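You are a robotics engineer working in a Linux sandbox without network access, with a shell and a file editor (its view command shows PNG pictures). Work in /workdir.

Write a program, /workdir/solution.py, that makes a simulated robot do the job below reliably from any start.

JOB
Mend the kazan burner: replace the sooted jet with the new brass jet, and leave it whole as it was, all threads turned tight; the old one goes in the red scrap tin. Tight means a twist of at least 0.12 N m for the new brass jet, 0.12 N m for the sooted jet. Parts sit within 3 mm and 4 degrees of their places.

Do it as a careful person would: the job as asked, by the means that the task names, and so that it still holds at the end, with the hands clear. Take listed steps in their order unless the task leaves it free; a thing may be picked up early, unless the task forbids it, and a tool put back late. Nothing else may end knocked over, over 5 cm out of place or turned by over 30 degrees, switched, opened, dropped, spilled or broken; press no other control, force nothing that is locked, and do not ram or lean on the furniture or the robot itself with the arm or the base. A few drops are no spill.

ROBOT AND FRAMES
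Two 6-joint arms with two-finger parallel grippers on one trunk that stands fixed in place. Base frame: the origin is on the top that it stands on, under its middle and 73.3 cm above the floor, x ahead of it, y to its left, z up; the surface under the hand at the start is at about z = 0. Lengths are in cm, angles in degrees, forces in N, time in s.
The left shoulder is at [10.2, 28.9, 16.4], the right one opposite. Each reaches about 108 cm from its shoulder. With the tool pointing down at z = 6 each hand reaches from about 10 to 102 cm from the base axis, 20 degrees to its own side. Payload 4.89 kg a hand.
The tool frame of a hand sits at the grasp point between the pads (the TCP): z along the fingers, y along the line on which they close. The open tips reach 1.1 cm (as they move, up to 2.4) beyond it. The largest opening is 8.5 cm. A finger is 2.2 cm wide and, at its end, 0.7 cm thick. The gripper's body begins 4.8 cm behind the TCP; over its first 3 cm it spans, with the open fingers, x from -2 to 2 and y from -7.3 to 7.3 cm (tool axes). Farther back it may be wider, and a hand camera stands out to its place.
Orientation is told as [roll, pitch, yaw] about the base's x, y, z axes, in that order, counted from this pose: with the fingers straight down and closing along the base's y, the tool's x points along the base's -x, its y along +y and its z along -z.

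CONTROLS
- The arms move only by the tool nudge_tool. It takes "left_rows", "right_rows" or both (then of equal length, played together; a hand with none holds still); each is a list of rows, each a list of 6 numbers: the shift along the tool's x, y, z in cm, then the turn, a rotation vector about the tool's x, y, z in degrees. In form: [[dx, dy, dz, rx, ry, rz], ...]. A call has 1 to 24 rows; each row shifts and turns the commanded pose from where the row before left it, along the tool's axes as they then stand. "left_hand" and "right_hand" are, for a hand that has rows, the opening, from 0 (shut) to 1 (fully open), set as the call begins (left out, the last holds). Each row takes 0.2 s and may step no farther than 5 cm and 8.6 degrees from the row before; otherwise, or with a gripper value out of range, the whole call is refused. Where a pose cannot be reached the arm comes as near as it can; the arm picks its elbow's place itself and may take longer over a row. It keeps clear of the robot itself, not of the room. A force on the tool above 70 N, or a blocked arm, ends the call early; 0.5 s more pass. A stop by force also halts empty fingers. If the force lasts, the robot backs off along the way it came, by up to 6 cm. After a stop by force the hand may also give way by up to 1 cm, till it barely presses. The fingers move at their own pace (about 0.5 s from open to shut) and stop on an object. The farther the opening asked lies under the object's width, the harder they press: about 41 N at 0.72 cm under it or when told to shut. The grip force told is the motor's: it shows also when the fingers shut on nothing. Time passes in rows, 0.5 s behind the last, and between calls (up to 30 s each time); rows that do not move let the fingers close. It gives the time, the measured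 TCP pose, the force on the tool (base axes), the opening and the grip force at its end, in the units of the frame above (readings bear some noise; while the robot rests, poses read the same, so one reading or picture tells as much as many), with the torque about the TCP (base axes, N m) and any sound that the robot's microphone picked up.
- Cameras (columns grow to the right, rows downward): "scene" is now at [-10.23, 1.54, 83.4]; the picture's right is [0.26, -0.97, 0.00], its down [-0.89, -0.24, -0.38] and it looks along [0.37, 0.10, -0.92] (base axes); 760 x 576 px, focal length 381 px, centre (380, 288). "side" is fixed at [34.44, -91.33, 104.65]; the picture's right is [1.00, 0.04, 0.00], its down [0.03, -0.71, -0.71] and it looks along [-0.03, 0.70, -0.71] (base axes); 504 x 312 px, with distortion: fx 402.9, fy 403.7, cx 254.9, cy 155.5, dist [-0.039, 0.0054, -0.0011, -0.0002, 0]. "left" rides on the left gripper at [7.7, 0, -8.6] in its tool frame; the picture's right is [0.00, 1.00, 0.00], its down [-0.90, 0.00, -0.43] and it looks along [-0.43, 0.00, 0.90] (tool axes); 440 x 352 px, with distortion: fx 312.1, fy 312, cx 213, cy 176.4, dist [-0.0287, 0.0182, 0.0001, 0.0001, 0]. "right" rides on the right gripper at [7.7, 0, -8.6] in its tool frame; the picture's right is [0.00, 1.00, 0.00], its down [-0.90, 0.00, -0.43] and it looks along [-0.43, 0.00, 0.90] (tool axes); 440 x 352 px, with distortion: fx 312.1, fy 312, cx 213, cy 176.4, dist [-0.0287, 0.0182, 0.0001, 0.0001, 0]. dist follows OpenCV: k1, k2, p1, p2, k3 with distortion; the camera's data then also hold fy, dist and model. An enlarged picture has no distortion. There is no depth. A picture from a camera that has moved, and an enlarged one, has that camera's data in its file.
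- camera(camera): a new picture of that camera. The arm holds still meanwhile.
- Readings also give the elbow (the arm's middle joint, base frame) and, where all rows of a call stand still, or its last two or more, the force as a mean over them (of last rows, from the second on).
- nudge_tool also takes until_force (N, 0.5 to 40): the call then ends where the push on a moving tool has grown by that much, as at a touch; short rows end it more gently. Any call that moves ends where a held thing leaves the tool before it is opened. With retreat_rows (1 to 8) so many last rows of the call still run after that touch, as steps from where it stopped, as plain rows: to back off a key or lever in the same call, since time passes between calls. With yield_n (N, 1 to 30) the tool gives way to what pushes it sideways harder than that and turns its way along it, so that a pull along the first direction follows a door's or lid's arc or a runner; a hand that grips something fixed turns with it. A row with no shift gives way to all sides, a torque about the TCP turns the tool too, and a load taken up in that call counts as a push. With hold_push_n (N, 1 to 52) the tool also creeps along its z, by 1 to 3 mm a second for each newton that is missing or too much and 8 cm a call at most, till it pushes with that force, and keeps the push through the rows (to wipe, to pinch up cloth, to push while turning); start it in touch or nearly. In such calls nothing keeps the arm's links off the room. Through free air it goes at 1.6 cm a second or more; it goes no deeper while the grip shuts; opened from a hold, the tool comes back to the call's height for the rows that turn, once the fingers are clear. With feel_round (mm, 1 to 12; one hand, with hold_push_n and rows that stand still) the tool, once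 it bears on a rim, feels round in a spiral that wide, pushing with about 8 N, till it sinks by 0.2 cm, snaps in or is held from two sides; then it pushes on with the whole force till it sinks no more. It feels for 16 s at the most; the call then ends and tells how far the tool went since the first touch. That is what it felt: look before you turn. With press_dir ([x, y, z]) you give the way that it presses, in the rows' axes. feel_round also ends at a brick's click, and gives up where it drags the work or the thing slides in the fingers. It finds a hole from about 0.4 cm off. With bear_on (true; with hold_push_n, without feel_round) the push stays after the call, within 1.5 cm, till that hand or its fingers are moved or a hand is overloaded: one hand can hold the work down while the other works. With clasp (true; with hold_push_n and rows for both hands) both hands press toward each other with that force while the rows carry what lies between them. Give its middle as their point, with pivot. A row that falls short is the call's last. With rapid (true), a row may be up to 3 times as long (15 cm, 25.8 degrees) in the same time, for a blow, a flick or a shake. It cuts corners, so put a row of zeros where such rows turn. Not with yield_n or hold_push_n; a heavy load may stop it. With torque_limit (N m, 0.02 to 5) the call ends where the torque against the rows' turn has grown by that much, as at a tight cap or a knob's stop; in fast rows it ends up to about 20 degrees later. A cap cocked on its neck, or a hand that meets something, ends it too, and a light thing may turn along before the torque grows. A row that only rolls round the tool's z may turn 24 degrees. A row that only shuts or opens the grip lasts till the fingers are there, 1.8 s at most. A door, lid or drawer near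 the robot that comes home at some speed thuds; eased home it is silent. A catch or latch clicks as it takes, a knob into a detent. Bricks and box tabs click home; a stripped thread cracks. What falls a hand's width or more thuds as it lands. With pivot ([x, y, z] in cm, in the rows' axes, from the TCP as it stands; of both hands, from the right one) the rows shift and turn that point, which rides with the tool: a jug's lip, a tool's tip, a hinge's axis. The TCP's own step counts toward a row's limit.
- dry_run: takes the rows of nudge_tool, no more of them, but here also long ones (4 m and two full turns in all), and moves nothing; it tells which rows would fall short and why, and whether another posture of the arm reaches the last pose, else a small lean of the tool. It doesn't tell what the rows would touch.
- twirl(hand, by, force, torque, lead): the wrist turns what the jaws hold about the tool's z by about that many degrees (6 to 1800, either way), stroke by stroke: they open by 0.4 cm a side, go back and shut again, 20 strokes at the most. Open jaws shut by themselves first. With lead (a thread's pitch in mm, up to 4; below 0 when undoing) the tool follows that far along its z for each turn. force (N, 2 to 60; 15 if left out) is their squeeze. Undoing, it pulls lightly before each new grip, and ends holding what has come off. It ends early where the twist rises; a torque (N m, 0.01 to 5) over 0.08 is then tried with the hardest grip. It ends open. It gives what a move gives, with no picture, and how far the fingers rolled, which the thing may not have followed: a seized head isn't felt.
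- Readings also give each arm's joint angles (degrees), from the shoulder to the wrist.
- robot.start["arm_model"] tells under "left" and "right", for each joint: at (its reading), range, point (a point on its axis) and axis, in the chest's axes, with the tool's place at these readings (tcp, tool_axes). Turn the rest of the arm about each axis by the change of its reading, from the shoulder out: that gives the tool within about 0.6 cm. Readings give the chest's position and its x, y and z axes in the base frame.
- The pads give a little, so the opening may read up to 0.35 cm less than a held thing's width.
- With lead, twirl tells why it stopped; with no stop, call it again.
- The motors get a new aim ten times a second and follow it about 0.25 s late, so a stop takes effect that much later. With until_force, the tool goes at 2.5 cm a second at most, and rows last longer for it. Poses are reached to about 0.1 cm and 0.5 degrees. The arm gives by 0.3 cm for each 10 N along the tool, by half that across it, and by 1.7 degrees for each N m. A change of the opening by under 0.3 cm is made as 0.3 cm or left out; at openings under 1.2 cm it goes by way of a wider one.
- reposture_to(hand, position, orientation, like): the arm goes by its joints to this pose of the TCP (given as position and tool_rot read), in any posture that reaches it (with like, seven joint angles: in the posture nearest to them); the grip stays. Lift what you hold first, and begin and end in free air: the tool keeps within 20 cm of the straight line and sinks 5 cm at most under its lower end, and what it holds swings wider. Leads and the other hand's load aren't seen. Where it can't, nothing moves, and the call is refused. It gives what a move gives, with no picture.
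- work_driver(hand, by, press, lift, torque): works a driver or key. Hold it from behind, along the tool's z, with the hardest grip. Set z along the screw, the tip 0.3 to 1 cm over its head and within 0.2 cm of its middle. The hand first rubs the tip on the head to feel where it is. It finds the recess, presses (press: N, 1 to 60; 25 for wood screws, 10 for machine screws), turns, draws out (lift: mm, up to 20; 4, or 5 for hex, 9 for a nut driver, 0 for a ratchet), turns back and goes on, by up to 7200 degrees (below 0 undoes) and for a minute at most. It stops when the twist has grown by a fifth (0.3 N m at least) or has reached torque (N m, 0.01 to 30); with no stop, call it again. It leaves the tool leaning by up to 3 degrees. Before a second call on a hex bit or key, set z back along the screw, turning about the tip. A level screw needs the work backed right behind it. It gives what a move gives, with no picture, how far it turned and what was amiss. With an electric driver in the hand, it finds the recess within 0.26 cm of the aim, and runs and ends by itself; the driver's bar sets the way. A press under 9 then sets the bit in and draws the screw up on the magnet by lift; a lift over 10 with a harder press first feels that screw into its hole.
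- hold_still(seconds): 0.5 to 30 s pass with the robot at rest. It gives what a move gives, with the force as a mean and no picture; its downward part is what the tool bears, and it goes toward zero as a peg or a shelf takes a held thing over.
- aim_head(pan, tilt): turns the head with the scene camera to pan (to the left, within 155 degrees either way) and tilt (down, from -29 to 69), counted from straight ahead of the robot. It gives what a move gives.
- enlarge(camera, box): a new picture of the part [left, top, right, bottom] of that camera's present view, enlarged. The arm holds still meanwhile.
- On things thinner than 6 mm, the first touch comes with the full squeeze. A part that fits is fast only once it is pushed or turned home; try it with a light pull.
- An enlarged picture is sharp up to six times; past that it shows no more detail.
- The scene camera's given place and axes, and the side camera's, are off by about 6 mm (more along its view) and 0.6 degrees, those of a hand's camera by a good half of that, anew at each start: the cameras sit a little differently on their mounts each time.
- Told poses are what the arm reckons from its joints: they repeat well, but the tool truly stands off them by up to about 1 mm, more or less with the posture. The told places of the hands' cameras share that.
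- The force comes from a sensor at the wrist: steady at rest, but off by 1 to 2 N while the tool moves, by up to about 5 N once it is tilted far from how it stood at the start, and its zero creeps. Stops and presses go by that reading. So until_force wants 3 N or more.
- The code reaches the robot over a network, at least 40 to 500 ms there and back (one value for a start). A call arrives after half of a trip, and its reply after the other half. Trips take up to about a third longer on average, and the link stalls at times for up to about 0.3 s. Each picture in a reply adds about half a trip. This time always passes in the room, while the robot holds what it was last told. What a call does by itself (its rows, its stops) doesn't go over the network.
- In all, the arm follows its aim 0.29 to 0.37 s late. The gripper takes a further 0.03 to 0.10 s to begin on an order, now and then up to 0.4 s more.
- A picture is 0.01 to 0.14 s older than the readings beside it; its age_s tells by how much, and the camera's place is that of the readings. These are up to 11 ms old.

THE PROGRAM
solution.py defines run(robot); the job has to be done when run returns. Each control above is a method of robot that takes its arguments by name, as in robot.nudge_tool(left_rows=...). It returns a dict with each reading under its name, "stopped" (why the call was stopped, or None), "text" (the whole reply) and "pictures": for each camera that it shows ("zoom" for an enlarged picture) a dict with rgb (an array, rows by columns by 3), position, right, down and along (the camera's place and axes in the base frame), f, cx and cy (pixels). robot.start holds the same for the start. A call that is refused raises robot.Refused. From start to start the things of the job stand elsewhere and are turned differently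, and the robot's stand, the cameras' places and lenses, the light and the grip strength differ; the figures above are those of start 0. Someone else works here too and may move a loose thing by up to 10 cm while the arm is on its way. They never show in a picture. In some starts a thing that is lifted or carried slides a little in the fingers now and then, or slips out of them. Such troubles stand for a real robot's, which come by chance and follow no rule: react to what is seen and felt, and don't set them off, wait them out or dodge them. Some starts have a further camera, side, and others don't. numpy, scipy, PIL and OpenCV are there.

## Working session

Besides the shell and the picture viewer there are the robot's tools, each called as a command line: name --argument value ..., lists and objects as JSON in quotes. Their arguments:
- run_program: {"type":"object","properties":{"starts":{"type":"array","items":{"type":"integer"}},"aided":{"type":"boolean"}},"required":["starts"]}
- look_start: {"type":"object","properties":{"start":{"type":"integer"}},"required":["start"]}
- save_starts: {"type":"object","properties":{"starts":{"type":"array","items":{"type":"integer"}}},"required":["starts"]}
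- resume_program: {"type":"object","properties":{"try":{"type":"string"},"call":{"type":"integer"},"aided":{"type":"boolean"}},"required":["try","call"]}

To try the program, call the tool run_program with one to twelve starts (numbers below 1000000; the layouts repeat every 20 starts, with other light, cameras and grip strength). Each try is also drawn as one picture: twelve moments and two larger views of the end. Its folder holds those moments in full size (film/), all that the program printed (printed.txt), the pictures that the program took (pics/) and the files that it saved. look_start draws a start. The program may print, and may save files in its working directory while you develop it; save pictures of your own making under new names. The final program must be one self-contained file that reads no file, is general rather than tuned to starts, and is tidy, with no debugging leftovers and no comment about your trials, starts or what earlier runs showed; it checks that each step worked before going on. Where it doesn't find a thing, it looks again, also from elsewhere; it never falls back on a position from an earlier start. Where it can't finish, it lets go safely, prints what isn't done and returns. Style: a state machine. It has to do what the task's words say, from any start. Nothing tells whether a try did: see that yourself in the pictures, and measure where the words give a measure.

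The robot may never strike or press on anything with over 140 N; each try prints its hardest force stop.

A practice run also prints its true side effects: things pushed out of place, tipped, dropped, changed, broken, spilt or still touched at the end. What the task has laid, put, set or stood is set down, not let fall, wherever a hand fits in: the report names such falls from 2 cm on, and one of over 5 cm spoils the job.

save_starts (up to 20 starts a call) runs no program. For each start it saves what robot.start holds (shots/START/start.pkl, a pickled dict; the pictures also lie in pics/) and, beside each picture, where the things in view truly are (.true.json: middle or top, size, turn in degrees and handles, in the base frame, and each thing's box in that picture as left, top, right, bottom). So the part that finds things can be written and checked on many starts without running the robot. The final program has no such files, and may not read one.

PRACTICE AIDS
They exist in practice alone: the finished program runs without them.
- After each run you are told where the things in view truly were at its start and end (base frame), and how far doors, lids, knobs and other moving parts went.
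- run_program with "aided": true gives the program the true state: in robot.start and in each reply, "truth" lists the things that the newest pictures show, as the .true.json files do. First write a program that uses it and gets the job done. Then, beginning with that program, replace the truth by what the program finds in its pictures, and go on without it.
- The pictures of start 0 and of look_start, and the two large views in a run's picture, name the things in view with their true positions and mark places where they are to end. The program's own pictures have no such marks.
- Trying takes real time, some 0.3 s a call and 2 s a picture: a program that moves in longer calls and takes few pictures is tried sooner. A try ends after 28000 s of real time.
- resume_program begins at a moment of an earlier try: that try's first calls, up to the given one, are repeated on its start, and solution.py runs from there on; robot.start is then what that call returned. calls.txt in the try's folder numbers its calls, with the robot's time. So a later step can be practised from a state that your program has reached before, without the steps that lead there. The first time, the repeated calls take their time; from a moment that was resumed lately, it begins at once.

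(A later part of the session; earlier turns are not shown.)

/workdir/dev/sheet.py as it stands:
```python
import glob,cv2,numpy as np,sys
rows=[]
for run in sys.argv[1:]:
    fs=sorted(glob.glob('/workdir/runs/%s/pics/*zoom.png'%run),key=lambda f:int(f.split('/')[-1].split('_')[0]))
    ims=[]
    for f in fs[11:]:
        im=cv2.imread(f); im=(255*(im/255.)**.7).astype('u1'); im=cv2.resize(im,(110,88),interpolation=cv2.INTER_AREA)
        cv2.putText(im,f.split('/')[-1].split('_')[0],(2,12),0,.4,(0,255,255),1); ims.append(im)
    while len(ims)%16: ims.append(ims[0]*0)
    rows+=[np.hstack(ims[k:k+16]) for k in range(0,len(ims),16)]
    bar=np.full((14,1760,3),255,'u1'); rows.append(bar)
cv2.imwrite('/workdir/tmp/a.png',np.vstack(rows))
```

View /workdir/tmp/a.png

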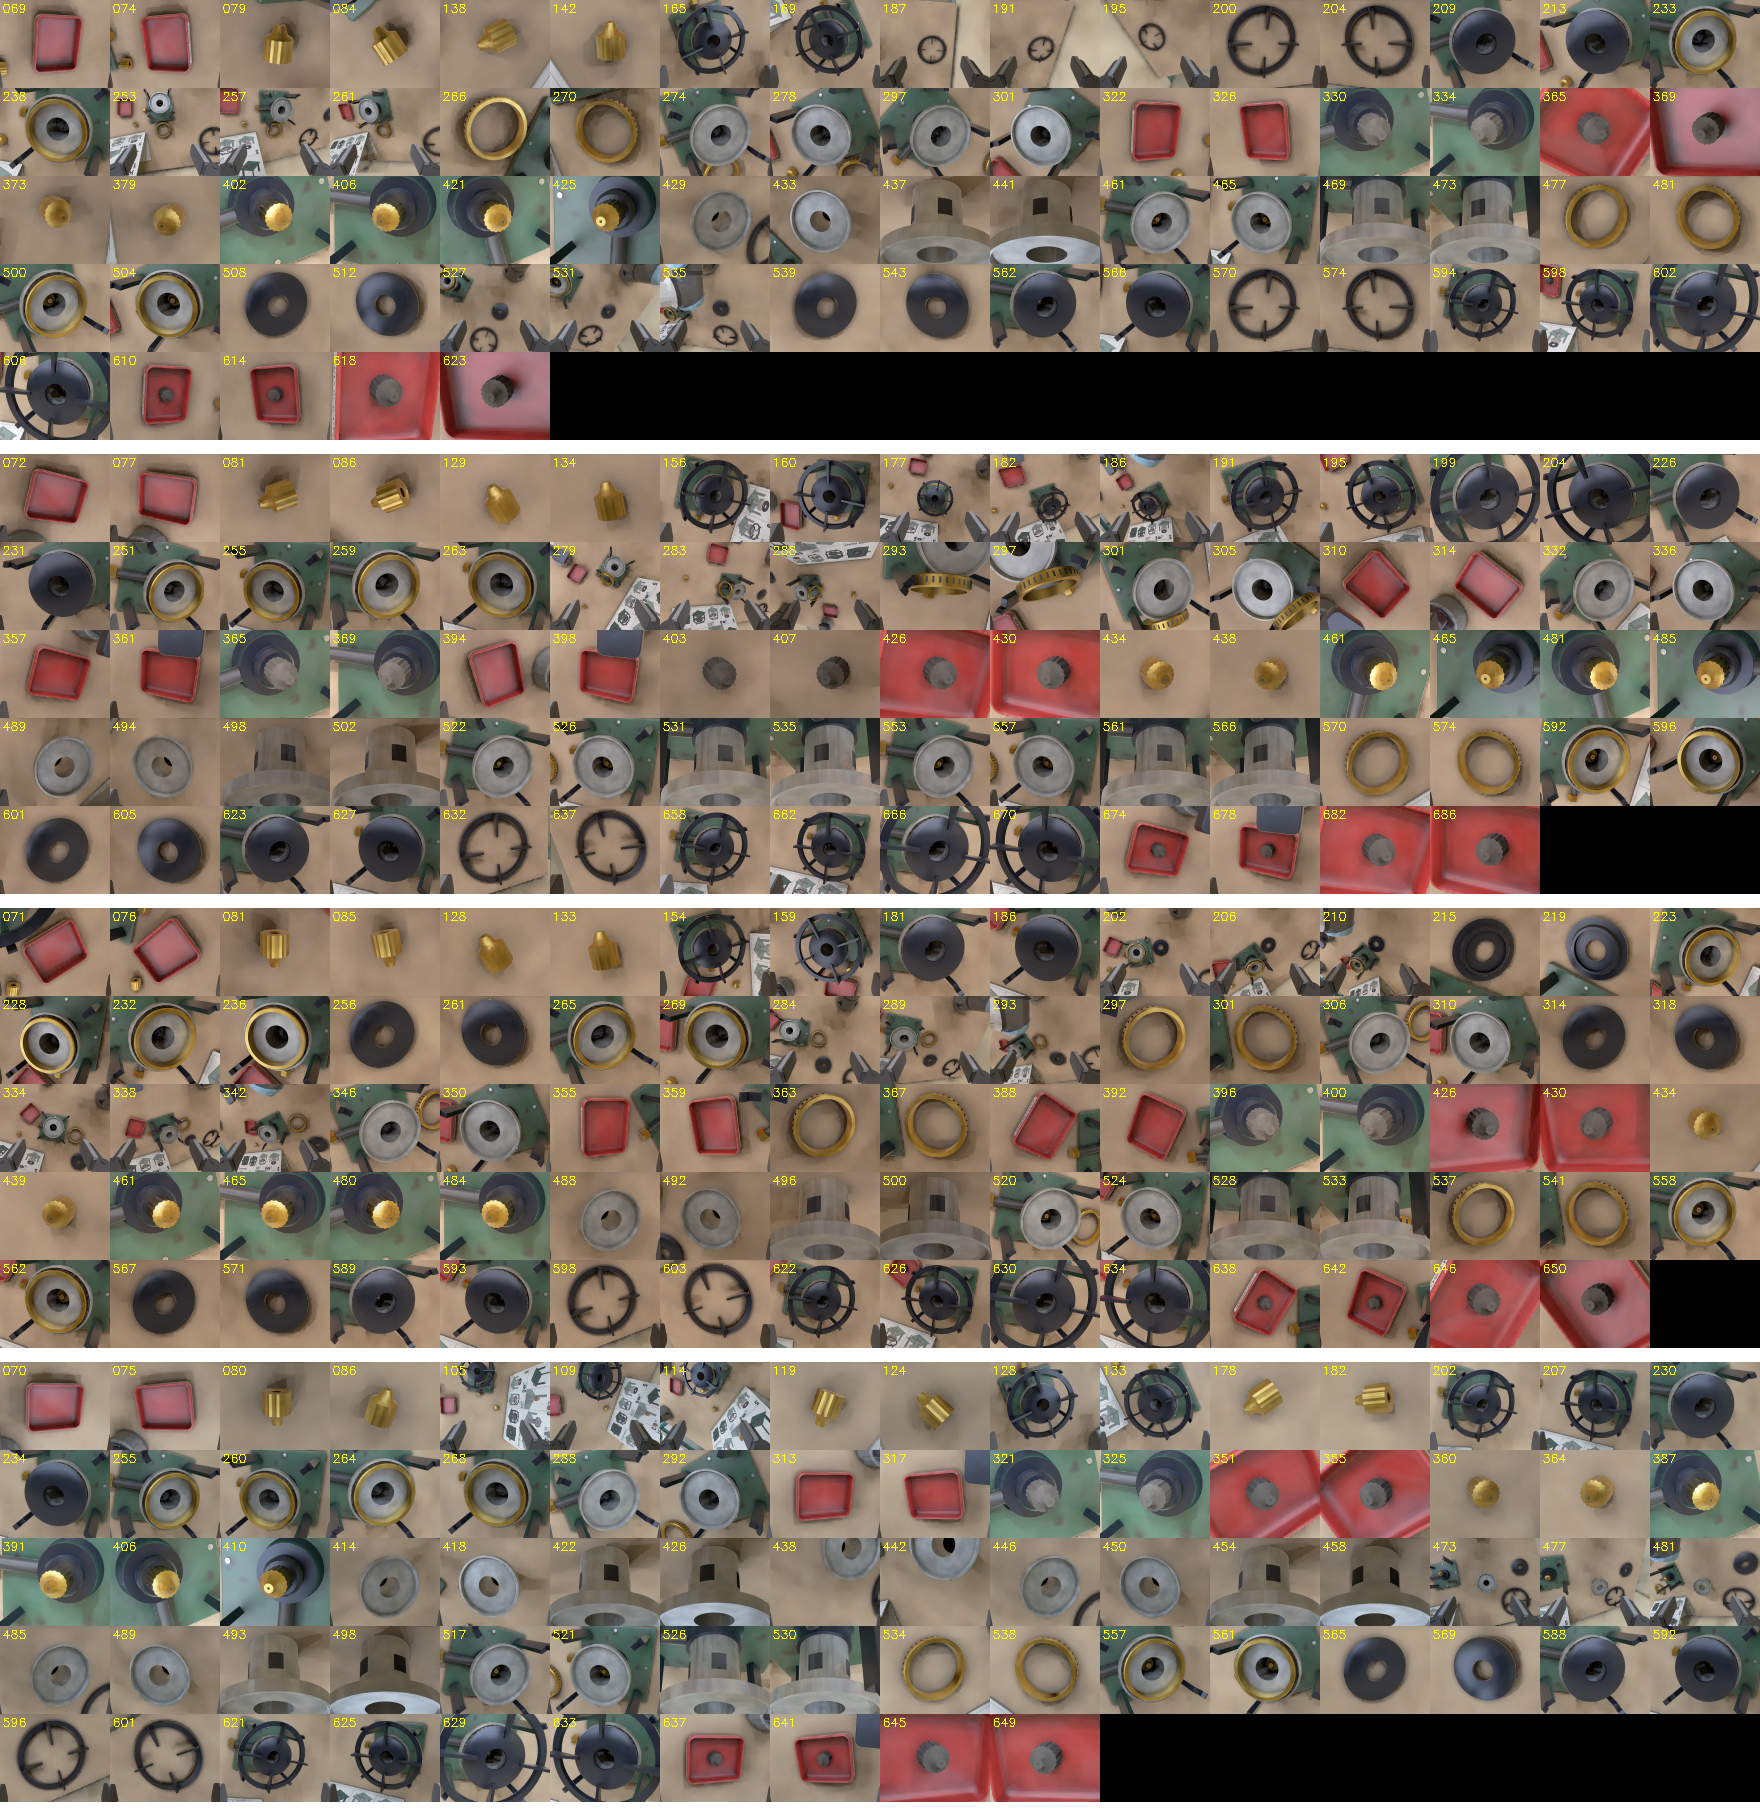

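View /workdir/tmp/ends.png

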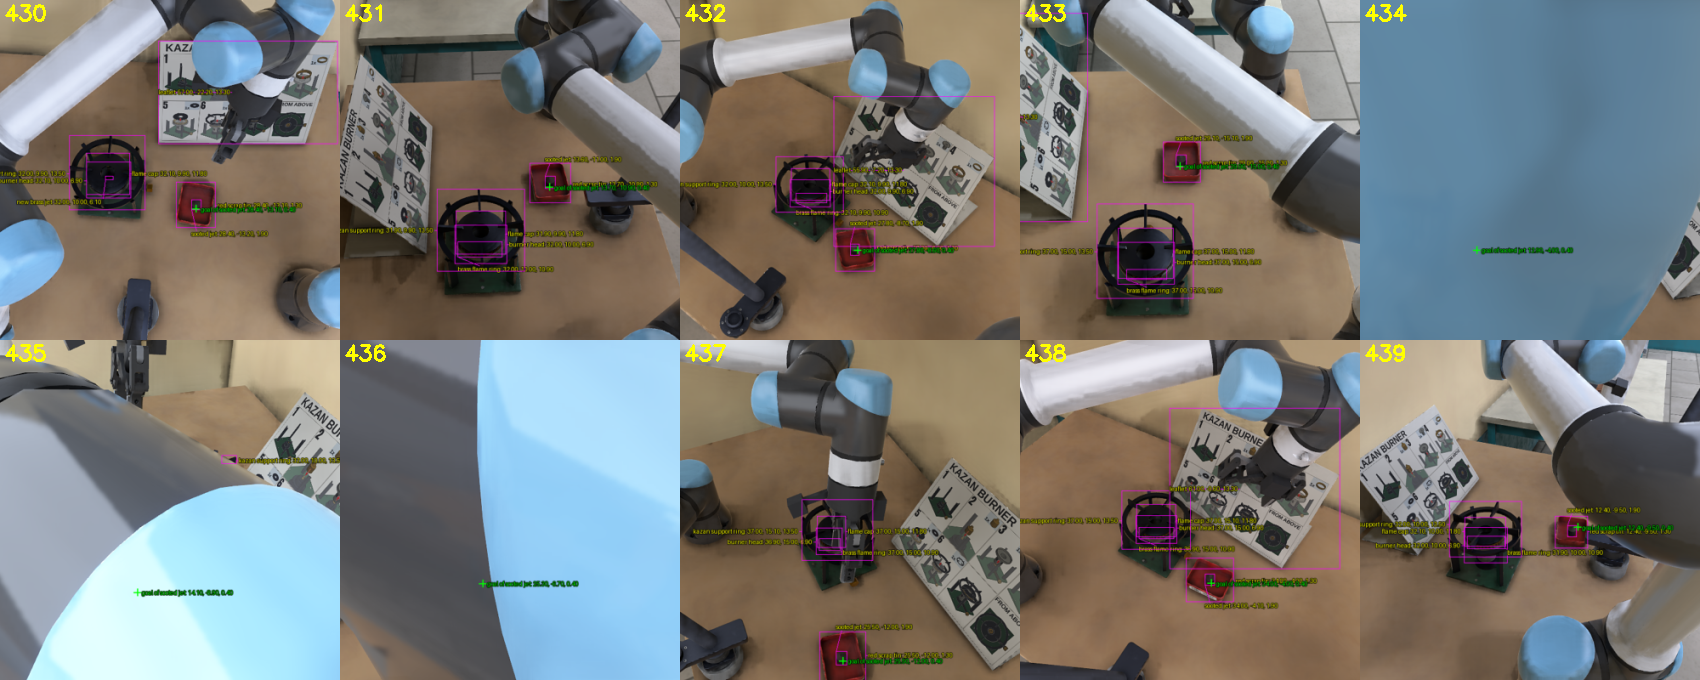

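```bash
cd /workdir; python3 dev/sheet.py 076_start433 076_start438 076_start435
```

```text
(no output)
```

View /workdir/tmp/a.png

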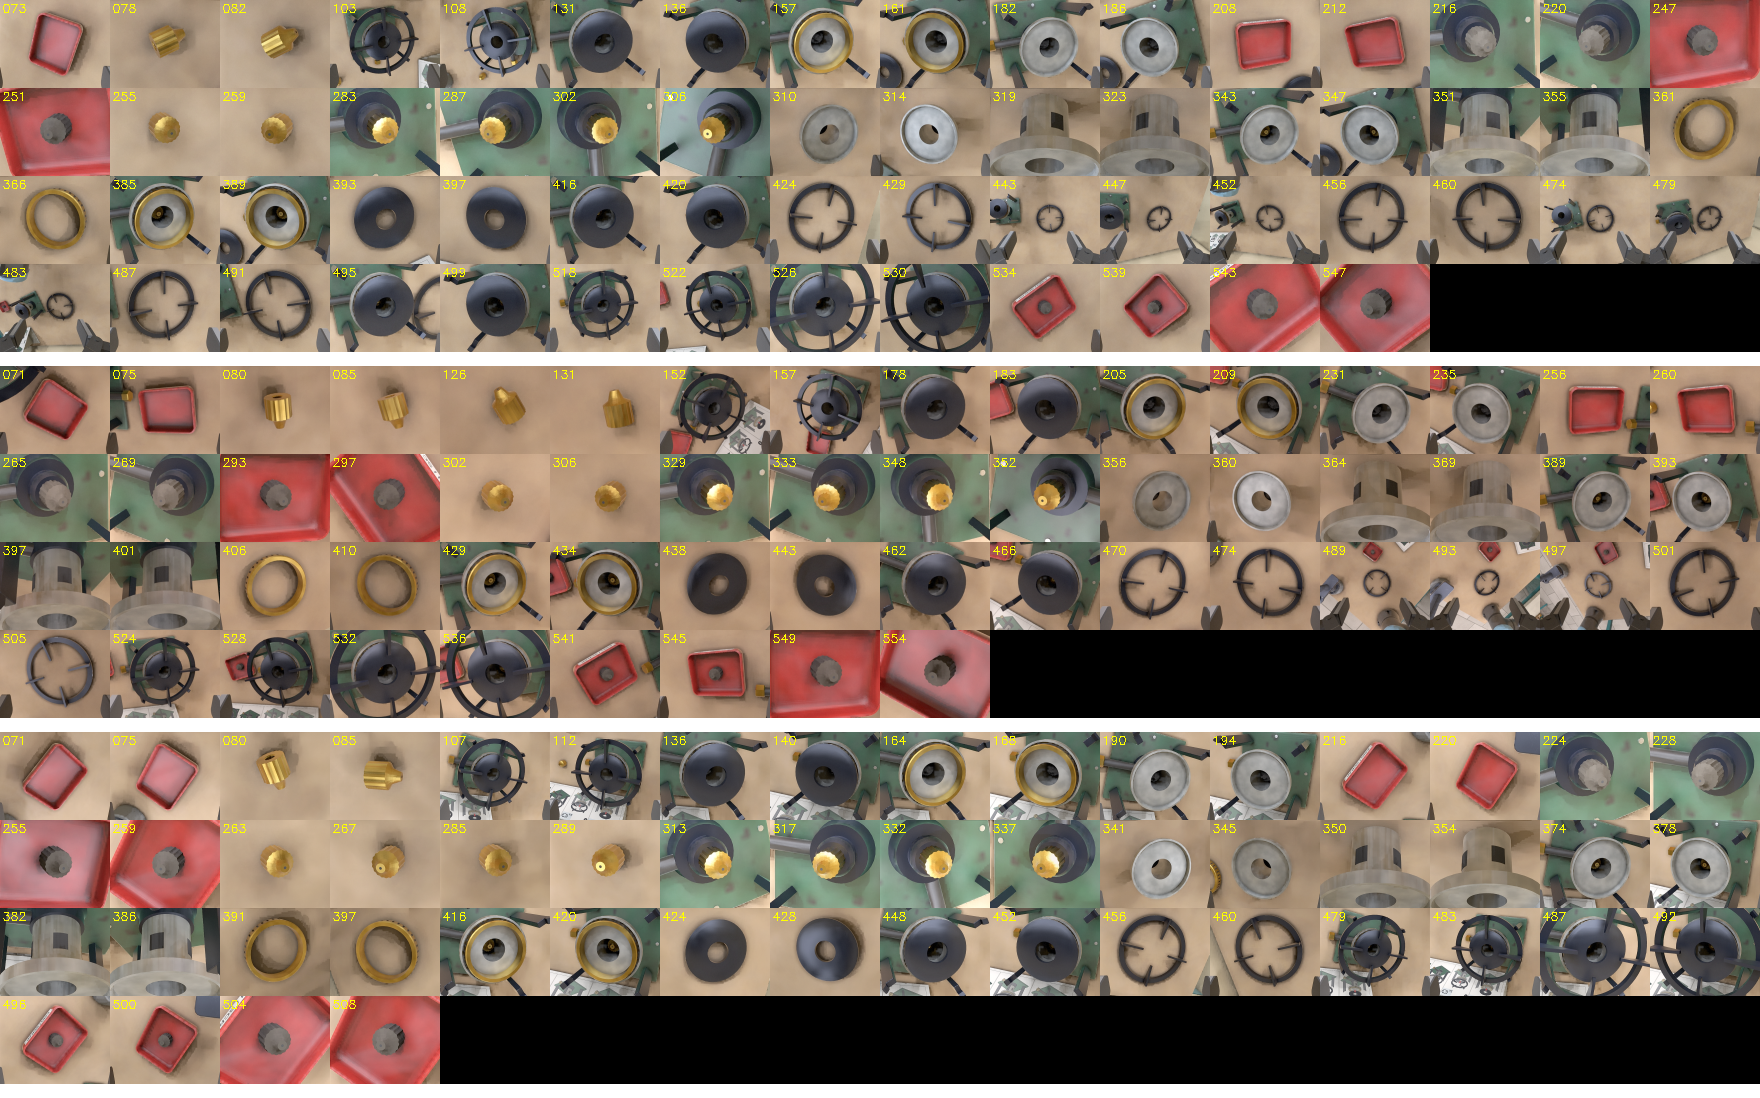

